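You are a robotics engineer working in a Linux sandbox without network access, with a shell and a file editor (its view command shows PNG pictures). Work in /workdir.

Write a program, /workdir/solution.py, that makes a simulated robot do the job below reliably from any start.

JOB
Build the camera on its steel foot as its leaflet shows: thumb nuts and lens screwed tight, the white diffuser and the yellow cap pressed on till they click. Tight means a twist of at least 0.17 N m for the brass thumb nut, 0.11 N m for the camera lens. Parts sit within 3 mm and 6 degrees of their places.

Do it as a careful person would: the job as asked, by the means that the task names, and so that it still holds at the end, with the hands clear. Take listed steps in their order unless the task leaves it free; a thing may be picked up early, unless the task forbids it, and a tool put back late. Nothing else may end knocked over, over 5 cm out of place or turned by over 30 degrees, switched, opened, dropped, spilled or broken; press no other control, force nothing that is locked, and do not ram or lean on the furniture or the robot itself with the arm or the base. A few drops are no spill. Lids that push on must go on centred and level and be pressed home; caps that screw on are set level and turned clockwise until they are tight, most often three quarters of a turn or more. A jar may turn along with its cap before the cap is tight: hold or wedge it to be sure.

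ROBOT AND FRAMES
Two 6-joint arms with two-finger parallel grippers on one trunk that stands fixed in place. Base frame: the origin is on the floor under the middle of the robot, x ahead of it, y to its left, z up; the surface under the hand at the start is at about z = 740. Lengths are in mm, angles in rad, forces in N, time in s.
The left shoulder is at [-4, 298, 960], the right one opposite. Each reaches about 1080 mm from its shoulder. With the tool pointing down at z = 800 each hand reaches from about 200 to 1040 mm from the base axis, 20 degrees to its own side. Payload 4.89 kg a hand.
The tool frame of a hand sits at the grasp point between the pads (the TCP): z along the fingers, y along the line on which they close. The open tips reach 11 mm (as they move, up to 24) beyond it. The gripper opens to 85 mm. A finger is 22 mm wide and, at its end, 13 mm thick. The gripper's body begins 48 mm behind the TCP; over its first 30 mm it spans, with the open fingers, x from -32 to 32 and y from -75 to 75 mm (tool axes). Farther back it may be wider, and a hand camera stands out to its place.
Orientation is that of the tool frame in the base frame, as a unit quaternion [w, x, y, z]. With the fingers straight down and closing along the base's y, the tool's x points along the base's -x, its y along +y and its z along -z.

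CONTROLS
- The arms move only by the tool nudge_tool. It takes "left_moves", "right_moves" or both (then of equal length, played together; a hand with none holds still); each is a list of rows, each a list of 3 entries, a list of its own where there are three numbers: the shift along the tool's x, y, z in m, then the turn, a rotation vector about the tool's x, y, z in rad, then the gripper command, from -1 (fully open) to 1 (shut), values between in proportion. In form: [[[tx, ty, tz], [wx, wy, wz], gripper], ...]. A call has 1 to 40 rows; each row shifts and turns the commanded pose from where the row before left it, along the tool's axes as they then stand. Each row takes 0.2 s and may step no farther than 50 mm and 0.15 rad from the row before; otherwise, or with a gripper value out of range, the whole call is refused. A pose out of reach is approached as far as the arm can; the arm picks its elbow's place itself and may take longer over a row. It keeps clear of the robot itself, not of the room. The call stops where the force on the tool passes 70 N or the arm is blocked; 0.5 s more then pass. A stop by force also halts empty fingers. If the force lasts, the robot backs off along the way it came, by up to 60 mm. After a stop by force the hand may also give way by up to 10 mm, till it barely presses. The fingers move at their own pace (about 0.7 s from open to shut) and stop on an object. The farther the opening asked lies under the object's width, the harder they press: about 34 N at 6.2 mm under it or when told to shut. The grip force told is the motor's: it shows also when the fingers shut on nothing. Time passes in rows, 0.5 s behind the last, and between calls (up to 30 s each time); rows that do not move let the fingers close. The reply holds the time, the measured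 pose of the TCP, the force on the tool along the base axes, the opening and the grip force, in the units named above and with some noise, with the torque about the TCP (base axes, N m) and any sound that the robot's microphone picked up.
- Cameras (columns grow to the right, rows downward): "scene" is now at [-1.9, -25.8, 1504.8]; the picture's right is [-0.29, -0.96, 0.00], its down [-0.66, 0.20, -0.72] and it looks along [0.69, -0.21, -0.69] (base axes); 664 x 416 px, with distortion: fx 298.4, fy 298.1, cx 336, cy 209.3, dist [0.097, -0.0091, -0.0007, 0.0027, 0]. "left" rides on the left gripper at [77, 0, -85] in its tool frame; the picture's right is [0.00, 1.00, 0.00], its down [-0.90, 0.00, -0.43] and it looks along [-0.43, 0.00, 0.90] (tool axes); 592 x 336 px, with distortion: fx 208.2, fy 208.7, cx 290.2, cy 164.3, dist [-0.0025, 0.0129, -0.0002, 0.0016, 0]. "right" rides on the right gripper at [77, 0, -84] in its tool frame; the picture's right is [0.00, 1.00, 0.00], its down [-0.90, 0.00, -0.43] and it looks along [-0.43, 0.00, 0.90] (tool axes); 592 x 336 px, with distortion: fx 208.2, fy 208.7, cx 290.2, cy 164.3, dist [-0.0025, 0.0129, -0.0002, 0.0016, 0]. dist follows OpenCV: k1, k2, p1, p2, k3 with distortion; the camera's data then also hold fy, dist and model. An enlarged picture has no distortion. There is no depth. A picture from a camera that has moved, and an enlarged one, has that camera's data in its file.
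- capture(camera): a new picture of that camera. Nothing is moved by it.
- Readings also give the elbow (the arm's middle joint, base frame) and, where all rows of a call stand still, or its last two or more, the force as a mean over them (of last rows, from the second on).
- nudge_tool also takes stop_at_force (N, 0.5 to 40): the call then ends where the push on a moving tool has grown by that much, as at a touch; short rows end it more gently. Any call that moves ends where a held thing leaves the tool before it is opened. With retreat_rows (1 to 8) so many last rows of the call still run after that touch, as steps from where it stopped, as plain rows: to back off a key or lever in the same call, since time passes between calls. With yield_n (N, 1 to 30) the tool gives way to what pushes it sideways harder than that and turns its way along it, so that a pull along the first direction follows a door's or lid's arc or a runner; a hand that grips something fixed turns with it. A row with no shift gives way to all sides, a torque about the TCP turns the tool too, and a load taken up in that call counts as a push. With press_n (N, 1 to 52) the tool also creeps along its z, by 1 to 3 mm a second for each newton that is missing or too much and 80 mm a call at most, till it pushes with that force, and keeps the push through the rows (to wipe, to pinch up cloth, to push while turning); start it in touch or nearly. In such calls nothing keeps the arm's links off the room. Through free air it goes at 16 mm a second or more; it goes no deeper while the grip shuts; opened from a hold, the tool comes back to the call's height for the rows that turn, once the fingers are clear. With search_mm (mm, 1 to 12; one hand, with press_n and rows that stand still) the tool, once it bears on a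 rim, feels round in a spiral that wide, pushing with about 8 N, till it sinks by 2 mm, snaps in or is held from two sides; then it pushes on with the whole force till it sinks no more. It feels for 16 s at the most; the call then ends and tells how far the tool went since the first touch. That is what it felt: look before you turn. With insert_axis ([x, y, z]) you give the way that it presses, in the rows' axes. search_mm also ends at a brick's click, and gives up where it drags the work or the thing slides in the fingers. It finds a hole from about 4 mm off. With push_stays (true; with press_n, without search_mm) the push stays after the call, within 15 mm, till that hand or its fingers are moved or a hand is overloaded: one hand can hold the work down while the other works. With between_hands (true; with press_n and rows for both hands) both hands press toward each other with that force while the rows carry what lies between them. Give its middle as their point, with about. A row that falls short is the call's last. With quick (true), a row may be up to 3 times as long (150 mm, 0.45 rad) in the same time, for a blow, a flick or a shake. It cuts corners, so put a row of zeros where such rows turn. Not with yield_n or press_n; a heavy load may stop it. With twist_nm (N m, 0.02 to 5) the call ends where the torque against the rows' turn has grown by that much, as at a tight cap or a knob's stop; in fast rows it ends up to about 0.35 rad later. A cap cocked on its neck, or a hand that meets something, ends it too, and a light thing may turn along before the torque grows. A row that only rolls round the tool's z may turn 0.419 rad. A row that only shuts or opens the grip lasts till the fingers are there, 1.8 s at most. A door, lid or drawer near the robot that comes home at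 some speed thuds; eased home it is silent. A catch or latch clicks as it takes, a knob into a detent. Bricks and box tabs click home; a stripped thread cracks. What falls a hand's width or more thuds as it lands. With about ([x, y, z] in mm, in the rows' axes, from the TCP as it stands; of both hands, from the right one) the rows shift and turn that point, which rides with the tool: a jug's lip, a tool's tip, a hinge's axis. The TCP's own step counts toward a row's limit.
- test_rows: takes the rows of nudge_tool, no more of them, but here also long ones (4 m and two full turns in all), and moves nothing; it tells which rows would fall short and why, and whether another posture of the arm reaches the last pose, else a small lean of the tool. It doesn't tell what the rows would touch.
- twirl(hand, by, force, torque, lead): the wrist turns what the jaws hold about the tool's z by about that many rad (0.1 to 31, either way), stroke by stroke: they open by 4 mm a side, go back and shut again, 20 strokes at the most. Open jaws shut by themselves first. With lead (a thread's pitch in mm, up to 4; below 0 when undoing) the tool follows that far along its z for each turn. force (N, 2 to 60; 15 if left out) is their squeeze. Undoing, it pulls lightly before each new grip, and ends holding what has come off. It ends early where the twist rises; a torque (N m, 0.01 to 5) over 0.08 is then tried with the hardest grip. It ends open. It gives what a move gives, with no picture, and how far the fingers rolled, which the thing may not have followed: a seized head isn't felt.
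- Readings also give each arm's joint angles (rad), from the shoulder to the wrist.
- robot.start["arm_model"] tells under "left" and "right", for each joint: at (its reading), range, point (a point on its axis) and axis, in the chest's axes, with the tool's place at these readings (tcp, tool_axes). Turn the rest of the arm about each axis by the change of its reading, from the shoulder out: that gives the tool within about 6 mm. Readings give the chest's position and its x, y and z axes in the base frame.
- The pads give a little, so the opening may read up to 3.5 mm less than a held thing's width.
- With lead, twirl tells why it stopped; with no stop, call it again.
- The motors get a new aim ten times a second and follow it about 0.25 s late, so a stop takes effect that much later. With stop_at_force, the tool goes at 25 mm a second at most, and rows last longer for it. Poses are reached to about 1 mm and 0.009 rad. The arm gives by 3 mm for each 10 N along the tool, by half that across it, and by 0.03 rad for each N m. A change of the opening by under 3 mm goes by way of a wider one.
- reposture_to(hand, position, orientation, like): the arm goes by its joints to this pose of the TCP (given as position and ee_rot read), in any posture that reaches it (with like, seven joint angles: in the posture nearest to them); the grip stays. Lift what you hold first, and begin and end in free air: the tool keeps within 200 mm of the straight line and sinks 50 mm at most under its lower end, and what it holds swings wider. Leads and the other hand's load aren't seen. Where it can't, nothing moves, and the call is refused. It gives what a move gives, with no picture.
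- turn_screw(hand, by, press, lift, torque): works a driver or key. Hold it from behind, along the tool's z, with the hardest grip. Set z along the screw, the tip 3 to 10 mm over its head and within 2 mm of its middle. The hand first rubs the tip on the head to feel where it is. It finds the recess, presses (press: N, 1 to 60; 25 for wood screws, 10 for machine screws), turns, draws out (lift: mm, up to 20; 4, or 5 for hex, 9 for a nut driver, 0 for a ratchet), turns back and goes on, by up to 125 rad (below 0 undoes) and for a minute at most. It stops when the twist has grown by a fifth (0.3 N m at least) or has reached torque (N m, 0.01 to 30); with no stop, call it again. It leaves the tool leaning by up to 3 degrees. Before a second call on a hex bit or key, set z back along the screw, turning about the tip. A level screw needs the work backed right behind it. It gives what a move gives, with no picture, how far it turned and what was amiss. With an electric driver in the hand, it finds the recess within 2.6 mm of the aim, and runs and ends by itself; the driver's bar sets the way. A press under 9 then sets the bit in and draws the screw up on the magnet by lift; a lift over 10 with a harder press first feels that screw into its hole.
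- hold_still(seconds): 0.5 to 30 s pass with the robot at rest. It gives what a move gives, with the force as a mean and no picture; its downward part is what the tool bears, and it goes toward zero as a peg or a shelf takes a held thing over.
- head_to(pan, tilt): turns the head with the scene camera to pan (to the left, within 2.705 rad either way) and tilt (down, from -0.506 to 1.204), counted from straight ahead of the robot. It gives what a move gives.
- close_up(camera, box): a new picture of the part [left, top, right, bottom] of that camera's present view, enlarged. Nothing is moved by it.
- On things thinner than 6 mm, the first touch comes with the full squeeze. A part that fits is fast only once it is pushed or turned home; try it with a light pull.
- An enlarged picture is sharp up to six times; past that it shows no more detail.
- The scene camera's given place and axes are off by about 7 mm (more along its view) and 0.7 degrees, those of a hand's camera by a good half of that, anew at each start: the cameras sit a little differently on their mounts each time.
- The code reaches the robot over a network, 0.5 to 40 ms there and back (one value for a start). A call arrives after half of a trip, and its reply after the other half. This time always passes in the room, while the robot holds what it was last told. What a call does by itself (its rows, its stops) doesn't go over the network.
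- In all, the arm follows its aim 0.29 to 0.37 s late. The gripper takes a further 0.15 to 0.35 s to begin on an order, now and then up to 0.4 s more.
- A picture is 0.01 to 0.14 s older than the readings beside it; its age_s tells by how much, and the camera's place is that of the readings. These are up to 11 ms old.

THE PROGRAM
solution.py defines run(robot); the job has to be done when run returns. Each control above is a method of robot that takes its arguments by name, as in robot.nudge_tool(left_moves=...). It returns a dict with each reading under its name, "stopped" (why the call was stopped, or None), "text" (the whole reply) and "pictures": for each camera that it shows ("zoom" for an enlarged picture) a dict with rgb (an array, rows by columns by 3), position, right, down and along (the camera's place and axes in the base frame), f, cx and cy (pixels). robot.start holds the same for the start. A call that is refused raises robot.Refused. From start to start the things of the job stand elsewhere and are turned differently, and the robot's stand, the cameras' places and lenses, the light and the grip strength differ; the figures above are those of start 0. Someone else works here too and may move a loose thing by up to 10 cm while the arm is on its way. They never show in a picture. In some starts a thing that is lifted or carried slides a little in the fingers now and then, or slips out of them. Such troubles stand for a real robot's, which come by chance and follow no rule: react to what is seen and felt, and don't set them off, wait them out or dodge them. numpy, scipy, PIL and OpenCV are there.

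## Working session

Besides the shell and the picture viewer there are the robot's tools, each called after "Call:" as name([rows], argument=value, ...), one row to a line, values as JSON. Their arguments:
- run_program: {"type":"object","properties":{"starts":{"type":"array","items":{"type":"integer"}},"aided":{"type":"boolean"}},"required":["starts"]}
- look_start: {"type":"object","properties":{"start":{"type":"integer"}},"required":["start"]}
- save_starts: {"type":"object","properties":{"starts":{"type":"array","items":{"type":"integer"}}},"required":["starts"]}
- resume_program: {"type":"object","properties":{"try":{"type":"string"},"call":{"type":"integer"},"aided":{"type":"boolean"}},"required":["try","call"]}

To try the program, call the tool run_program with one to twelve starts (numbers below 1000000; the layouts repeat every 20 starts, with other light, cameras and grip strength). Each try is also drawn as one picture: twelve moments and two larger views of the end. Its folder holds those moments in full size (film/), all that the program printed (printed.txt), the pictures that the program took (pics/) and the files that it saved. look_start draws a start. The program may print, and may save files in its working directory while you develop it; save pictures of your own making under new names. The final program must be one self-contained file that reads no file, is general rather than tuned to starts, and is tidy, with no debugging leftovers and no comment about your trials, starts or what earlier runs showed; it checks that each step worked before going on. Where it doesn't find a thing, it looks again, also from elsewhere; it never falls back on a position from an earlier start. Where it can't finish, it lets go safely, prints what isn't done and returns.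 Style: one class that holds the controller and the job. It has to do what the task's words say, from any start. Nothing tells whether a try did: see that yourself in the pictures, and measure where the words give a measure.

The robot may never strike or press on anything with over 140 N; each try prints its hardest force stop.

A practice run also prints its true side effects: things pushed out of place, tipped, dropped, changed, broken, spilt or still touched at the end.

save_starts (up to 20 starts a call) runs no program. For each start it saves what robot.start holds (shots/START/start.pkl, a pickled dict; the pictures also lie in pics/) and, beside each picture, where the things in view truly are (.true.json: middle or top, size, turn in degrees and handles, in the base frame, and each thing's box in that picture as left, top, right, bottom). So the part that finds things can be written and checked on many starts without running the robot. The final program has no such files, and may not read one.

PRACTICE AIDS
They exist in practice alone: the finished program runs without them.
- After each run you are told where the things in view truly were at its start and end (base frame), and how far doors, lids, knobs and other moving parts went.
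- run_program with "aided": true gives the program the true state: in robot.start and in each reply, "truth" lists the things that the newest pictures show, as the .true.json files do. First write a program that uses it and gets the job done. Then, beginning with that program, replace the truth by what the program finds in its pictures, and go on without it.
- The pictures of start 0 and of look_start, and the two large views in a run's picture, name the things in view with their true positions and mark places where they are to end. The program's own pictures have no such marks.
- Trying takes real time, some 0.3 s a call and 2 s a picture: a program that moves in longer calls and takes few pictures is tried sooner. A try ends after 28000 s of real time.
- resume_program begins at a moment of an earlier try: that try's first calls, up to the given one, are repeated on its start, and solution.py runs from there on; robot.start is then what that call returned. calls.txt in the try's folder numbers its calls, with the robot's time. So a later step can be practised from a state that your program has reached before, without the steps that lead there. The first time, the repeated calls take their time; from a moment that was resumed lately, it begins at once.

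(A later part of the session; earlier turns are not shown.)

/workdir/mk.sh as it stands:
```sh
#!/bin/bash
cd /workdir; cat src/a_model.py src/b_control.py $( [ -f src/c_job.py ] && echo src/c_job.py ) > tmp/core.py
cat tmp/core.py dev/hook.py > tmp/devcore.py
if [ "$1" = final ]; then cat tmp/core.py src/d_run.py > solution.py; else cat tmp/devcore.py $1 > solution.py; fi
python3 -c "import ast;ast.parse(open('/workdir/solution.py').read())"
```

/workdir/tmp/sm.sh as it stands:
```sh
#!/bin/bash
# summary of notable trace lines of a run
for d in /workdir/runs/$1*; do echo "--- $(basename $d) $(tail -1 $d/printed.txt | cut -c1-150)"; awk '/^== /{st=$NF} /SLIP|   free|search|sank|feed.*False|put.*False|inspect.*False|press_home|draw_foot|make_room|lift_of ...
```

Call:
run_program(starts=[114,115,116,117,118,119,120,121,122,123,124,125])

```text
start 114: the program ran to its end; ended at 1090 s after 421 calls; force stops 0; side effects: none; picture: runs/023_start114/film.png
truly, at the start (base frame, mm): camera foot middle [819.0, -104.0, 773.0], turned -48.0 degrees; processor board middle [1035.0, -95.0, 748.0], turned -110.0 degrees; brass spacer middle [836.0, -406.0, 749.0], turned -31.0 degrees; brass spacer middle [741.0, -150.0, 749.0], turned 116.0 degrees; sensor board middle [946.0, 12.0, 747.0], turned 62.0 degrees; camera housing middle [651.0, -341.0, 764.0], turned 139.0 degrees; colour filter middle [785.0, -183.0, 747.0], turned 153.0 degrees; focus ring middle [912.0, -196.0, 746.0], turned -172.0 degrees; light ring middle [1041.0, -237.0, 750.0], turned -167.0 degrees; brass thumb nut middle [844.0, 34.0, 747.0], turned 66.0 degrees; brass thumb nut middle [859.0, -291.0, 747.0], turned -66.0 degrees; camera lens middle [788.0, -276.0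, 772.0], turned -76.0 degrees; diffuser ring middle [966.0, -320.0, 744.0], turned -135.0 degrees; dust cap middle [732.0, -222.0, 746.0], turned -60.0 degrees; blue plug middle [646.0, -426.0, 746.0], turned -135.0 degrees; blue plug middle [621.0, -451.0, 746.0], turned -135.0 degrees
truly, at the end (base frame, mm): camera foot middle [819.0, -104.0, 773.0], turned -50.0 degrees; processor board middle [819.0, -104.0, 765.0], turned -50.0 degrees; brass spacer middle [843.0, -132.0, 768.0], turned -28.0 degrees; brass spacer middle [796.0, -75.0, 768.0], turned 113.0 degrees; sensor board middle [819.0, -104.0, 784.0], turned 130.0 degrees; camera housing middle [819.0, -104.0, 778.0], turned 130.0 degrees; colour filter middle [819.0, -103.0, 804.0], turned 104.0 degrees; light ring middle [820.0, -103.0, 843.0], turned -127.0 degrees; brass thumb nut middle [843.0, -132.0, 804.0], turned 39.0 degrees; brass thumb nut middle [795.0, -76.0, 804.0], turned -105.0 degrees; camera lens middle [819.0, -104.0, 830.0], turned -71.0 degrees; diffuser ring middle [820.0, -103.0, 852.0], turned -135.0 degrees; dust cap middle [819.0, -104.0, 863.0], turned -60.0 degrees; blue plug middle [646.0, -426.0, 746.0], turned -135.0 degrees; blue lead middle [564.0, -369.0, 743.0]; camera leaflet middle [1088.0, -438.0, 873.0], turned -134.0 degrees
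The camera is built.

start 115: the program ran to its end; ended at 1077 s after 420 calls; force stops 0; side effects: none; picture: runs/023_start115/film.png
truly, at the start (base frame, mm): camera foot middle [828.0, -197.0, 773.0], turned 139.0 degrees; processor board middle [821.0, 1.0, 748.0], turned -133.0 degrees; brass spacer middle [747.0, -101.0, 749.0], turned -146.0 degrees; brass spacer middle [808.0, -433.0, 749.0], turned 146.0 degrees; sensor board middle [617.0, -340.0, 747.0], turned -111.0 degrees; camera housing middle [733.0, -482.0, 764.0], turned -4.0 degrees; colour filter middle [690.0, -150.0, 747.0], turned -58.0 degrees; focus ring middle [937.0, -240.0, 746.0], turned -45.0 degrees; light ring middle [1065.0, -248.0, 750.0], turned -135.0 degrees; brass thumb nut middle [688.0, -262.0, 747.0], turned -166.0 degrees; brass thumb nut middle [969.0, -89.0, 747.0], turned -107.0 degrees; camera lens middle [934.0, -141.0, 772.0], turned 176.0 degrees; diffuser ring middle [906.0, -318.0, 744.0], turned -128.0 degrees; dust cap middle [764.0, -285.0, 746.0], turned -127.0 degrees; blue plug middle [575.0, -497.0, 746.0], turned -135.0 degrees; blue plug middle [550.0, -521.0, 746.0], turned -135.0 degrees
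truly, at the end (base frame, mm): camera foot middle [827.0, -197.0, 773.0], turned 134.0 degrees; processor board middle [827.0, -198.0, 765.0], turned 134.0 degrees; brass spacer middle [853.0, -224.0, 768.0], turned -173.0 degrees; brass spacer middle [801.0, -170.0, 768.0], turned 119.0 degrees; sensor board middle [827.0, -197.0, 784.0], turned -46.0 degrees; camera housing middle [827.0, -197.0, 778.0], turned -46.0 degrees; colour filter middle [826.0, -198.0, 804.0], turned -63.0 degrees; light ring middle [827.0, -197.0, 843.0], turned 118.0 degrees; brass thumb nut middle [802.0, -170.0, 804.0], turned 158.0 degrees; brass thumb nut middle [853.0, -224.0, 804.0], turned 158.0 degrees; camera lens middle [827.0, -197.0, 830.0], turned 157.0 degrees; diffuser ring middle [827.0, -197.0, 852.0], turned -126.0 degrees; dust cap middle [827.0, -197.0, 863.0], turned -123.0 degrees; camera leaflet middle [1021.0, -495.0, 873.0], turned -135.0 degrees; blue plug middle [575.0, -497.0, 746.0], turned -135.0 degrees
The camera is built.

start 116: the program ran to its end; ended at 1477 s after 584 calls; force stops 0; side effects: none; picture: runs/023_start116/film.png
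truly, at the start (base frame, mm): camera foot middle [820.0, -178.0, 773.0], turned -149.0 degrees; processor board middle [999.0, -118.0, 748.0], turned -148.0 degrees; brass spacer middle [786.0, -57.0, 749.0], turned 79.0 degrees; brass spacer middle [955.0, -229.0, 749.0], turned 5.0 degrees; sensor board middle [687.0, -255.0, 747.0], turned -101.0 degrees; camera housing middle [554.0, -318.0, 764.0], turned -68.0 degrees; colour filter middle [947.0, -327.0, 747.0], turned 155.0 degrees; focus ring middle [1059.0, -163.0, 746.0], turned -131.0 degrees; light ring middle [811.0, -406.0, 750.0], turned -28.0 degrees; brass thumb nut middle [861.0, 26.0, 747.0], turned 1.0 degrees; brass thumb nut middle [734.0, -326.0, 747.0], turned -28.0 degrees; camera lens middle [909.0, -89.0, 772.0], turned 19.0 degrees; diffuser ring middle [879.0, -291.0, 744.0], turned 99.0 degrees; dust cap middle [690.0, -442.0, 746.0], turned -64.0 degrees; blue plug middle [610.0, -461.0, 746.0], turned -135.0 degrees; blue plug middle [586.0, -486.0, 746.0], turned -135.0 degrees
truly, at the end (base frame, mm): camera foot middle [819.0, -177.0, 773.0], turned -149.0 degrees; processor board middle [820.0, -178.0, 765.0], turned -149.0 degrees; brass spacer middle [787.0, -196.0, 768.0], turned 80.0 degrees; sensor board middle [819.0, -178.0, 784.0], turned -149.0 degrees; camera housing middle [820.0, -177.0, 778.0], turned -149.0 degrees; colour filter middle [819.0, -177.0, 804.0], turned 137.0 degrees; focus ring middle [820.0, -178.0, 827.0], turned -179.0 degrees; light ring middle [819.0, -177.0, 843.0], turned -48.0 degrees; brass thumb nut middle [851.0, -158.0, 804.0], turned 58.0 degrees; brass thumb nut middle [788.0, -196.0, 804.0], turned -65.0 degrees; camera lens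 middle [820.0, -177.0, 830.0], turned 25.0 degrees; diffuser ring middle [819.0, -177.0, 852.0], turned 100.0 degrees; dust cap middle [820.0, -177.0, 863.0], turned -53.0 degrees; camera leaflet middle [1053.0, -457.0, 873.0], turned -133.0 degrees; blue plug middle [610.0, -461.0, 746.0], turned -135.0 degrees; blue lead middle [529.0, -404.0, 743.0]
The thumb nut slipped out of the fingers.
The thumb nut slipped out of the fingers.
The thumb nut slipped out of the fingers.
The camera is built.

start 117: the program ran to its end; ended at 1081 s after 422 calls; force stops 0; side effects: none; picture: runs/023_start117/film.png
truly, at the start (base frame, mm): camera foot middle [568.0, 485.0, 773.0], turned -90.0 degrees; processor board middle [689.0, 437.0, 748.0], turned 41.0 degrees; brass spacer middle [790.0, 453.0, 749.0], turned -46.0 degrees; brass spacer middle [488.0, 270.0, 749.0], turned 101.0 degrees; sensor board middle [682.0, 524.0, 747.0], turned -5.0 degrees; camera housing middle [626.0, 240.0, 764.0], turned -4.0 degrees; colour filter middle [661.0, 323.0, 747.0], turned -153.0 degrees; focus ring middle [754.0, 668.0, 746.0], turned -42.0 degrees; light ring middle [785.0, 559.0, 750.0], turned -94.0 degrees; brass thumb nut middle [528.0, 336.0, 747.0], turned -133.0 degrees; brass thumb nut middle [488.0, 465.0, 747.0], turned -77.0 degrees; camera lens middle [495.0, 709.0, 772.0], turned -6.0 degrees; diffuser ring middle [655.0, 642.0, 744.0], turned 62.0 degrees; dust cap middle [780.0, 367.0, 746.0], turned -81.0 degrees; red lead middle [559.0, 58.0, 743.0]; blue lead middle [560.0, 138.0, 743.0]
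truly, at the end (base frame, mm): camera foot middle [567.0, 485.0, 773.0], turned -91.0 degrees; processor board middle [567.0, 485.0, 765.0], turned 89.0 degrees; brass spacer middle [566.0, 448.0, 768.0], turned -47.0 degrees; brass spacer middle [568.0, 521.0, 768.0], turned 108.0 degrees; sensor board middle [567.0, 485.0, 784.0], turned -91.0 degrees; camera housing middle [566.0, 484.0, 778.0], turned -92.0 degrees; focus ring middle [567.0, 485.0, 827.0], turned -14.0 degrees; light ring middle [566.0, 485.0, 843.0], turned -95.0 degrees; brass thumb nut middle [566.0, 448.0, 804.0], turned -160.0 degrees; brass thumb nut middle [568.0, 522.0, 804.0], turned -154.0 degrees; camera lens middle [566.0, 484.0, 830.0], turned -7.0 degrees; diffuser ring middle [566.0, 485.0, 852.0], turned 80.0 degrees; dust cap middle [567.0, 484.0, 863.0], turned -82.0 degrees; camera leaflet middle [935.0, 430.0, 873.0], turned -89.0 degrees; blue plug middle [658.0, 155.0, 746.0], turned -90.0 degrees; blue lead middle [560.0, 138.0, 743.0]
The camera is built.

start 118: the program ran to its end; ended at 1148 s after 471 calls; force stops 0; side effects: none; picture: runs/023_start118/film.png
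truly, at the start (base frame, mm): camera foot middle [631.0, 316.0, 773.0], turned 101.0 degrees; processor board middle [743.0, 517.0, 748.0], turned 77.0 degrees; brass spacer middle [644.0, 116.0, 749.0], turned 26.0 degrees; brass spacer middle [616.0, 199.0, 749.0], turned -74.0 degrees; sensor board middle [850.0, 515.0, 747.0], turned 14.0 degrees; camera housing middle [737.0, 101.0, 764.0], turned 22.0 degrees; colour filter middle [895.0, 259.0, 747.0], turned 97.0 degrees; focus ring middle [865.0, 365.0, 746.0], turned 145.0 degrees; light ring middle [643.0, 524.0, 750.0], turned -178.0 degrees; brass thumb nut middle [676.0, 182.0, 747.0], turned -76.0 degrees; brass thumb nut middle [806.0, 265.0, 747.0], turned -103.0 degrees; camera lens middle [545.0, 191.0, 772.0], turned 147.0 degrees; diffuser ring middle [781.0, 354.0, 744.0], turned 27.0 degrees; dust cap middle [797.0, 205.0, 746.0], turned 38.0 degrees; blue lead middle [610.0, -12.0, 743.0]; red lead middle [609.0, -92.0, 743.0]
truly, at the end (base frame, mm): camera foot middle [630.0, 317.0, 773.0], turned 101.0 degrees; processor board middle [630.0, 318.0, 765.0], turned 101.0 degrees; brass spacer middle [623.0, 354.0, 768.0], turned 18.0 degrees; brass spacer middle [637.0, 281.0, 768.0], turned -70.0 degrees; sensor board middle [630.0, 317.0, 784.0], turned -79.0 degrees; camera housing middle [629.0, 317.0, 778.0], turned 101.0 degrees; colour filter middle [629.0, 318.0, 804.0], turned 49.0 degrees; focus ring middle [629.0, 317.0, 827.0], turned 142.0 degrees; light ring middle [630.0, 317.0, 843.0], turned -177.0 degrees; brass thumb nut middle [637.0, 281.0, 804.0], turned -163.0 degrees; brass thumb nut middle [623.0, 354.0, 804.0], turned -151.0 degrees; camera lens middle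 [629.0, 317.0, 830.0], turned 148.0 degrees; diffuser ring middle [630.0, 317.0, 852.0], turned 27.0 degrees; dust cap middle [629.0, 317.0, 863.0], turned 39.0 degrees; blue plug middle [708.0, 5.0, 746.0], turned -90.0 degrees; blue lead middle [610.0, -12.0, 743.0]
The camera is built.

start 119: the program ran to its end; ended at 1169 s after 501 calls; force stops 0; side effects: none; picture: runs/023_start119/film.png
truly, at the start (base frame, mm): camera foot middle [524.0, 461.0, 773.0], turned 5.0 degrees; processor board middle [657.0, 611.0, 748.0], turned -86.0 degrees; brass spacer middle [479.0, 323.0, 749.0], turned -74.0 degrees; brass spacer middle [567.0, 372.0, 749.0], turned -39.0 degrees; sensor board middle [671.0, 502.0, 747.0], turned 91.0 degrees; camera housing middle [789.0, 266.0, 764.0], turned 39.0 degrees; colour filter middle [638.0, 278.0, 747.0], turned -162.0 degrees; focus ring middle [734.0, 642.0, 746.0], turned -71.0 degrees; light ring middle [792.0, 422.0, 750.0], turned 67.0 degrees; brass thumb nut middle [506.0, 570.0, 747.0], turned -86.0 degrees; brass thumb nut middle [533.0, 288.0, 747.0], turned -130.0 degrees; camera lens middle [564.0, 599.0, 772.0], turned 105.0 degrees; diffuser ring middle [818.0, 595.0, 744.0], turned -2.0 degrees; dust cap middle [632.0, 330.0, 746.0], turned -165.0 degrees; blue lead middle [560.0, 89.0, 743.0]; red lead middle [559.0, 8.0, 743.0]
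truly, at the end (base frame, mm): camera foot middle [524.0, 459.0, 773.0], turned 2.0 degrees; processor board middle [523.0, 459.0, 765.0], turned -178.0 degrees; brass spacer middle [560.0, 461.0, 768.0], turned -73.0 degrees; brass spacer middle [487.0, 458.0, 768.0], turned -32.0 degrees; sensor board middle [524.0, 459.0, 784.0], turned 2.0 degrees; camera housing middle [524.0, 459.0, 778.0], turned 3.0 degrees; colour filter middle [523.0, 459.0, 804.0], turned -139.0 degrees; focus ring middle [524.0, 459.0, 827.0], turned -71.0 degrees; light ring middle [524.0, 459.0, 843.0], turned 71.0 degrees; brass thumb nut middle [561.0, 461.0, 804.0], turned -155.0 degrees; brass thumb nut middle [487.0, 458.0, 804.0], turned -122.0 degrees; camera lens middle [524.0, 459.0, 830.0], turned 114.0 degrees; diffuser ring middle [524.0, 459.0, 852.0], turned 10.0 degrees; dust cap middle [524.0, 459.0, 863.0], turned -163.0 degrees; blue lead middle [560.0, 89.0, 743.0]; blue plug middle [658.0, 106.0, 746.0], turned -90.0 degrees
The camera is built.

start 120: the program ran to its end; ended at 1091 s after 421 calls; force stops 0; side effects: none; picture: runs/023_start120/film.png
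truly, at the start (base frame, mm): camera foot middle [806.0, -177.0, 773.0], turned -147.0 degrees; processor board middle [1054.0, -184.0, 748.0], turned 135.0 degrees; brass spacer middle [554.0, -286.0, 749.0], turned 6.0 degrees; brass spacer middle [565.0, -403.0, 749.0], turned 143.0 degrees; sensor board middle [874.0, -258.0, 747.0], turned -126.0 degrees; camera housing middle [700.0, -447.0, 764.0], turned 118.0 degrees; colour filter middle [591.0, -249.0, 747.0], turned 29.0 degrees; focus ring middle [941.0, -189.0, 746.0], turned 110.0 degrees; light ring middle [957.0, -298.0, 750.0], turned -163.0 degrees; brass thumb nut middle [843.0, -4.0, 747.0], turned -153.0 degrees; brass thumb nut middle [636.0, -344.0, 747.0], turned -130.0 degrees; camera lens middle [683.0, -281.0, 772.0], turned -165.0 degrees; diffuser ring middle [882.0, -398.0, 744.0], turned -125.0 degrees; dust cap middle [787.0, -356.0, 746.0], turned -13.0 degrees; blue lead middle [493.0, -439.0, 743.0]; red lead middle [436.0, -496.0, 743.0]
truly, at the end (base frame, mm): camera foot middle [805.0, -177.0, 773.0], turned -146.0 degrees; processor board middle [805.0, -176.0, 765.0], turned 34.0 degrees; brass spacer middle [836.0, -156.0, 768.0], turned 10.0 degrees; brass spacer middle [774.0, -197.0, 768.0], turned 147.0 degrees; sensor board middle [805.0, -177.0, 784.0], turned -145.0 degrees; camera housing middle [806.0, -177.0, 778.0], turned 35.0 degrees; colour filter middle [805.0, -176.0, 804.0], turned 4.0 degrees; light ring middle [806.0, -177.0, 843.0], turned -159.0 degrees; brass thumb nut middle [836.0, -156.0, 804.0], turned 151.0 degrees; brass thumb nut middle [775.0, -197.0, 804.0], turned -154.0 degrees; camera lens middle [806.0, -177.0, 830.0], turned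 -155.0 degrees; diffuser ring middle [806.0, -177.0, 852.0], turned -121.0 degrees; dust cap middle [806.0, -177.0, 863.0], turned -9.0 degrees; camera leaflet middle [1038.0, -473.0, 873.0], turned -136.0 degrees; blue plug middle [575.0, -497.0, 746.0], turned -135.0 degrees
The camera is built.

start 121: the program ran to its end; ended at 1111 s after 437 calls; force stops 0; side effects: none; picture: runs/023_start121/film.png
truly, at the start (base frame, mm): camera foot middle [780.0, -156.0, 773.0], turned 137.0 degrees; processor board middle [941.0, -178.0, 748.0], turned -48.0 degrees; brass spacer middle [803.0, -80.0, 749.0], turned -88.0 degrees; brass spacer middle [732.0, -442.0, 749.0], turned -44.0 degrees; sensor board middle [858.0, -241.0, 747.0], turned -131.0 degrees; camera housing middle [724.0, -331.0, 764.0], turned 91.0 degrees; colour filter middle [603.0, -291.0, 747.0], turned 180.0 degrees; focus ring middle [1023.0, -281.0, 746.0], turned -106.0 degrees; light ring middle [676.0, -223.0, 750.0], turned 66.0 degrees; brass thumb nut middle [901.0, -67.0, 747.0], turned 160.0 degrees; brass thumb nut middle [995.0, -87.0, 747.0], turned 22.0 degrees; camera lens middle [916.0, 19.0, 772.0], turned -8.0 degrees; diffuser ring middle [813.0, -429.0, 744.0], turned 96.0 degrees; dust cap middle [928.0, -357.0, 746.0], turned -162.0 degrees; red lead middle [472.0, -460.0, 743.0]; blue lead middle [529.0, -404.0, 743.0]
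truly, at the end (base frame, mm): camera foot middle [779.0, -156.0, 773.0], turned 136.0 degrees; brass spacer middle [752.0, -130.0, 768.0], turned -33.0 degrees; brass spacer middle [805.0, -181.0, 768.0], turned -43.0 degrees; sensor board middle [779.0, -156.0, 784.0], turned -44.0 degrees; camera housing middle [779.0, -157.0, 778.0], turned 136.0 degrees; colour filter middle [779.0, -156.0, 804.0], turned 154.0 degrees; light ring middle [779.0, -157.0, 843.0], turned 63.0 degrees; brass thumb nut middle [752.0, -130.0, 804.0], turned 129.0 degrees; brass thumb nut middle [805.0, -182.0, 804.0], turned -52.0 degrees; camera lens middle [779.0, -157.0, 830.0], turned 5.0 degrees; diffuser ring middle [779.0, -157.0, 852.0], turned 93.0 degrees; dust cap middle [779.0, -157.0, 863.0], turned -166.0 degrees; blue plug middle [610.0, -461.0, 746.0], turned -135.0 degrees; blue lead middle [529.0, -404.0, 743.0]; camera leaflet middle [1060.0, -463.0, 873.0], turned -137.0 degrees; blue plug middle [586.0, -486.0, 746.0], turned -135.0 degrees
The camera is built.

start 122: the program ran to its end; ended at 1093 s after 440 calls; force stops 0; side effects: none; picture: runs/023_start122/film.png
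truly, at the start (base frame, mm): camera foot middle [610.0, 406.0, 773.0], turned 123.0 degrees; processor board middle [649.0, 708.0, 748.0], turned 162.0 degrees; brass spacer middle [600.0, 273.0, 749.0], turned -55.0 degrees; brass spacer middle [681.0, 225.0, 749.0], turned -129.0 degrees; sensor board middle [812.0, 644.0, 747.0], turned -89.0 degrees; camera housing middle [768.0, 297.0, 764.0], turned 88.0 degrees; colour filter middle [637.0, 242.0, 747.0], turned -157.0 degrees; focus ring middle [540.0, 600.0, 746.0], turned 146.0 degrees; light ring middle [814.0, 502.0, 750.0], turned -60.0 degrees; brass thumb nut middle [647.0, 563.0, 747.0], turned -147.0 degrees; brass thumb nut middle [727.0, 400.0, 747.0], turned -159.0 degrees; camera lens middle [610.0, 633.0, 772.0], turned 96.0 degrees; diffuser ring middle [834.0, 405.0, 744.0], turned 61.0 degrees; dust cap middle [710.0, 584.0, 746.0], turned 150.0 degrees; red lead middle [609.0, 58.0, 743.0]; yellow lead middle [610.0, -22.0, 743.0]
truly, at the end (base frame, mm): camera foot middle [609.0, 407.0, 773.0], turned 121.0 degrees; processor board middle [609.0, 407.0, 765.0], turned 121.0 degrees; sensor board middle [609.0, 407.0, 784.0], turned -59.0 degrees; camera housing middle [609.0, 406.0, 778.0], turned 121.0 degrees; focus ring middle [610.0, 407.0, 827.0], turned 127.0 degrees; light ring middle [609.0, 407.0, 843.0], turned -58.0 degrees; brass thumb nut middle [628.0, 375.0, 804.0], turned -160.0 degrees; brass thumb nut middle [590.0, 438.0, 804.0], turned 139.0 degrees; camera lens middle [609.0, 406.0, 830.0], turned 100.0 degrees; diffuser ring middle [609.0, 407.0, 852.0], turned 62.0 degrees; dust cap middle [609.0, 406.0, 863.0], turned 151.0 degrees; blue plug middle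 [708.0, 155.0, 746.0], turned -90.0 degrees; blue lead middle [610.0, 138.0, 743.0]; blue plug middle [708.0, 121.0, 746.0], turned -90.0 degrees; red plug middle [708.0, 75.0, 746.0], turned -90.0 degrees; red lead middle [609.0, 58.0, 743.0]
The camera is built.

start 123: the program ran to its end; ended at 1256 s after 514 calls; force stops 0; side effects: none; picture: runs/023_start123/film.png
truly, at the start (base frame, mm): camera foot middle [604.0, 493.0, 773.0], turned -100.0 degrees; processor board middle [699.0, 663.0, 748.0], turned -70.0 degrees; brass spacer middle [693.0, 267.0, 749.0], turned -164.0 degrees; brass spacer middle [751.0, 555.0, 749.0], turned -76.0 degrees; sensor board middle [702.0, 472.0, 747.0], turned -94.0 degrees; camera housing middle [596.0, 324.0, 764.0], turned 151.0 degrees; colour filter middle [635.0, 205.0, 747.0], turned 144.0 degrees; focus ring middle [832.0, 659.0, 746.0], turned -13.0 degrees; light ring middle [541.0, 657.0, 750.0], turned -102.0 degrees; brass thumb nut middle [701.0, 581.0, 747.0], turned -13.0 degrees; brass thumb nut middle [802.0, 564.0, 747.0], turned 79.0 degrees; camera lens middle [612.0, 615.0, 772.0], turned -97.0 degrees; diffuser ring middle [788.0, 449.0, 744.0], turned 159.0 degrees; dust cap middle [796.0, 227.0, 746.0], turned -45.0 degrees; yellow lead middle [610.0, -22.0, 743.0]; red lead middle [609.0, 58.0, 743.0]
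truly, at the end (base frame, mm): camera foot middle [603.0, 494.0, 773.0], turned -100.0 degrees; processor board middle [602.0, 494.0, 765.0], turned -100.0 degrees; brass spacer middle [609.0, 530.0, 768.0], turned -7.0 degrees; brass spacer middle [597.0, 458.0, 768.0], turned -77.0 degrees; sensor board middle [602.0, 494.0, 784.0], turned -100.0 degrees; camera housing middle [603.0, 494.0, 778.0], turned 81.0 degrees; colour filter middle [603.0, 493.0, 804.0], turned 144.0 degrees; focus ring middle [603.0, 493.0, 827.0], turned -13.0 degrees; light ring middle [602.0, 494.0, 843.0], turned -105.0 degrees; brass thumb nut middle [596.0, 457.0, 804.0], turned -43.0 degrees; brass thumb nut middle [609.0, 530.0, 804.0], turned 49.0 degrees; camera lens middle [603.0, 494.0, 830.0], turned -109.0 degrees; diffuser ring middle [602.0, 494.0, 852.0], turned 155.0 degrees; dust cap middle [603.0, 494.0, 863.0], turned -44.0 degrees; blue plug middle [708.0, 155.0, 746.0], turned -90.0 degrees; blue lead middle [610.0, 138.0, 743.0]
The spacer slipped out of the fingers.
The light ring slipped out of the fingers.
The camera is built.

start 124: the program ran to its end; ended at 1140 s after 474 calls; force stops 0; side effects: none; picture: runs/023_start124/film.png
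truly, at the start (base frame, mm): camera foot middle [604.0, 429.0, 773.0], turned -153.0 degrees; processor board middle [849.0, 620.0, 748.0], turned 122.0 degrees; brass spacer middle [890.0, 354.0, 749.0], turned -57.0 degrees; brass spacer middle [733.0, 216.0, 749.0], turned 100.0 degrees; sensor board middle [761.0, 454.0, 747.0], turned -84.0 degrees; camera housing middle [747.0, 316.0, 764.0], turned -94.0 degrees; colour filter middle [863.0, 208.0, 747.0], turned 28.0 degrees; focus ring middle [674.0, 552.0, 746.0], turned -175.0 degrees; light ring middle [760.0, 564.0, 750.0], turned -87.0 degrees; brass thumb nut middle [600.0, 574.0, 747.0], turned -7.0 degrees; brass thumb nut middle [630.0, 633.0, 747.0], turned -83.0 degrees; camera lens middle [704.0, 636.0, 772.0], turned 155.0 degrees; diffuser ring middle [610.0, 262.0, 744.0], turned -46.0 degrees; dust cap middle [853.0, 446.0, 746.0], turned 91.0 degrees; red lead middle [609.0, 8.0, 743.0]; yellow lead middle [610.0, -72.0, 743.0]
truly, at the end (base frame, mm): camera foot middle [603.0, 429.0, 773.0], turned -153.0 degrees; processor board middle [603.0, 428.0, 765.0], turned -153.0 degrees; brass spacer middle [571.0, 412.0, 768.0], turned -51.0 degrees; brass spacer middle [637.0, 446.0, 768.0], turned 94.0 degrees; sensor board middle [603.0, 429.0, 784.0], turned 27.0 degrees; camera housing middle [603.0, 429.0, 778.0], turned 27.0 degrees; focus ring middle [603.0, 429.0, 827.0], turned 102.0 degrees; light ring middle [603.0, 429.0, 843.0], turned -90.0 degrees; brass thumb nut middle [570.0, 412.0, 804.0], turned -11.0 degrees; brass thumb nut middle [636.0, 445.0, 804.0], turned -132.0 degrees; camera lens middle [603.0, 429.0, 830.0], turned 156.0 degrees; diffuser ring middle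 [603.0, 429.0, 852.0], turned -49.0 degrees; dust cap middle [603.0, 429.0, 863.0], turned 84.0 degrees; blue plug middle [708.0, 105.0, 746.0], turned -90.0 degrees; blue lead middle [610.0, 88.0, 743.0]; blue plug middle [708.0, 71.0, 746.0], turned -90.0 degrees
The camera is built.

start 125: the program ran to its end; ended at 1128 s after 445 calls; force stops 0; side effects: none; picture: runs/023_start125/film.png
truly, at the start (base frame, mm): camera foot middle [807.0, -157.0, 773.0], turned -131.0 degrees; processor board middle [1001.0, -112.0, 748.0], turned 87.0 degrees; brass spacer middle [714.0, -216.0, 749.0], turned -159.0 degrees; brass spacer middle [639.0, -277.0, 749.0], turned 93.0 degrees; sensor board middle [749.0, -418.0, 747.0], turned 93.0 degrees; camera housing middle [611.0, -372.0, 764.0], turned -51.0 degrees; colour filter middle [871.0, -431.0, 747.0], turned -44.0 degrees; focus ring middle [1083.0, -174.0, 746.0], turned 136.0 degrees; light ring middle [922.0, -229.0, 750.0], turned -46.0 degrees; brass thumb nut middle [973.0, -293.0, 747.0], turned 162.0 degrees; brass thumb nut middle [661.0, -171.0, 747.0], turned -42.0 degrees; camera lens middle [740.0, -84.0, 772.0], turned -104.0 degrees; diffuser ring middle [883.0, -326.0, 744.0], turned -21.0 degrees; dust cap middle [736.0, -301.0, 746.0], turned 62.0 degrees; blue plug middle [586.0, -486.0, 746.0], turned -135.0 degrees; blue plug middle [611.0, -461.0, 746.0], turned -135.0 degrees
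truly, at the end (base frame, mm): camera foot middle [806.0, -157.0, 773.0], turned -131.0 degrees; processor board middle [806.0, -156.0, 765.0], turned 49.0 degrees; brass spacer middle [830.0, -128.0, 768.0], turned -154.0 degrees; brass spacer middle [781.0, -184.0, 768.0], turned 91.0 degrees; sensor board middle [806.0, -156.0, 784.0], turned 49.0 degrees; camera housing middle [805.0, -156.0, 778.0], turned -131.0 degrees; colour filter middle [805.0, -157.0, 804.0], turned -35.0 degrees; focus ring middle [805.0, -156.0, 827.0], turned 45.0 degrees; light ring middle [805.0, -156.0, 843.0], turned -47.0 degrees; brass thumb nut middle [830.0, -129.0, 804.0], turned 140.0 degrees; brass thumb nut middle [781.0, -185.0, 804.0], turned -75.0 degrees; camera lens middle [805.0, -156.0, 830.0], turned -101.0 degrees; diffuser ring middle [805.0, -156.0, 852.0], turned -22.0 degrees; dust cap middle [805.0, -156.0, 863.0], turned 61.0 degrees; camera leaflet middle [1078.0, -446.0, 873.0], turned -137.0 degrees; blue plug middle [611.0, -461.0, 746.0], turned -135.0 degrees
The camera is built.
```

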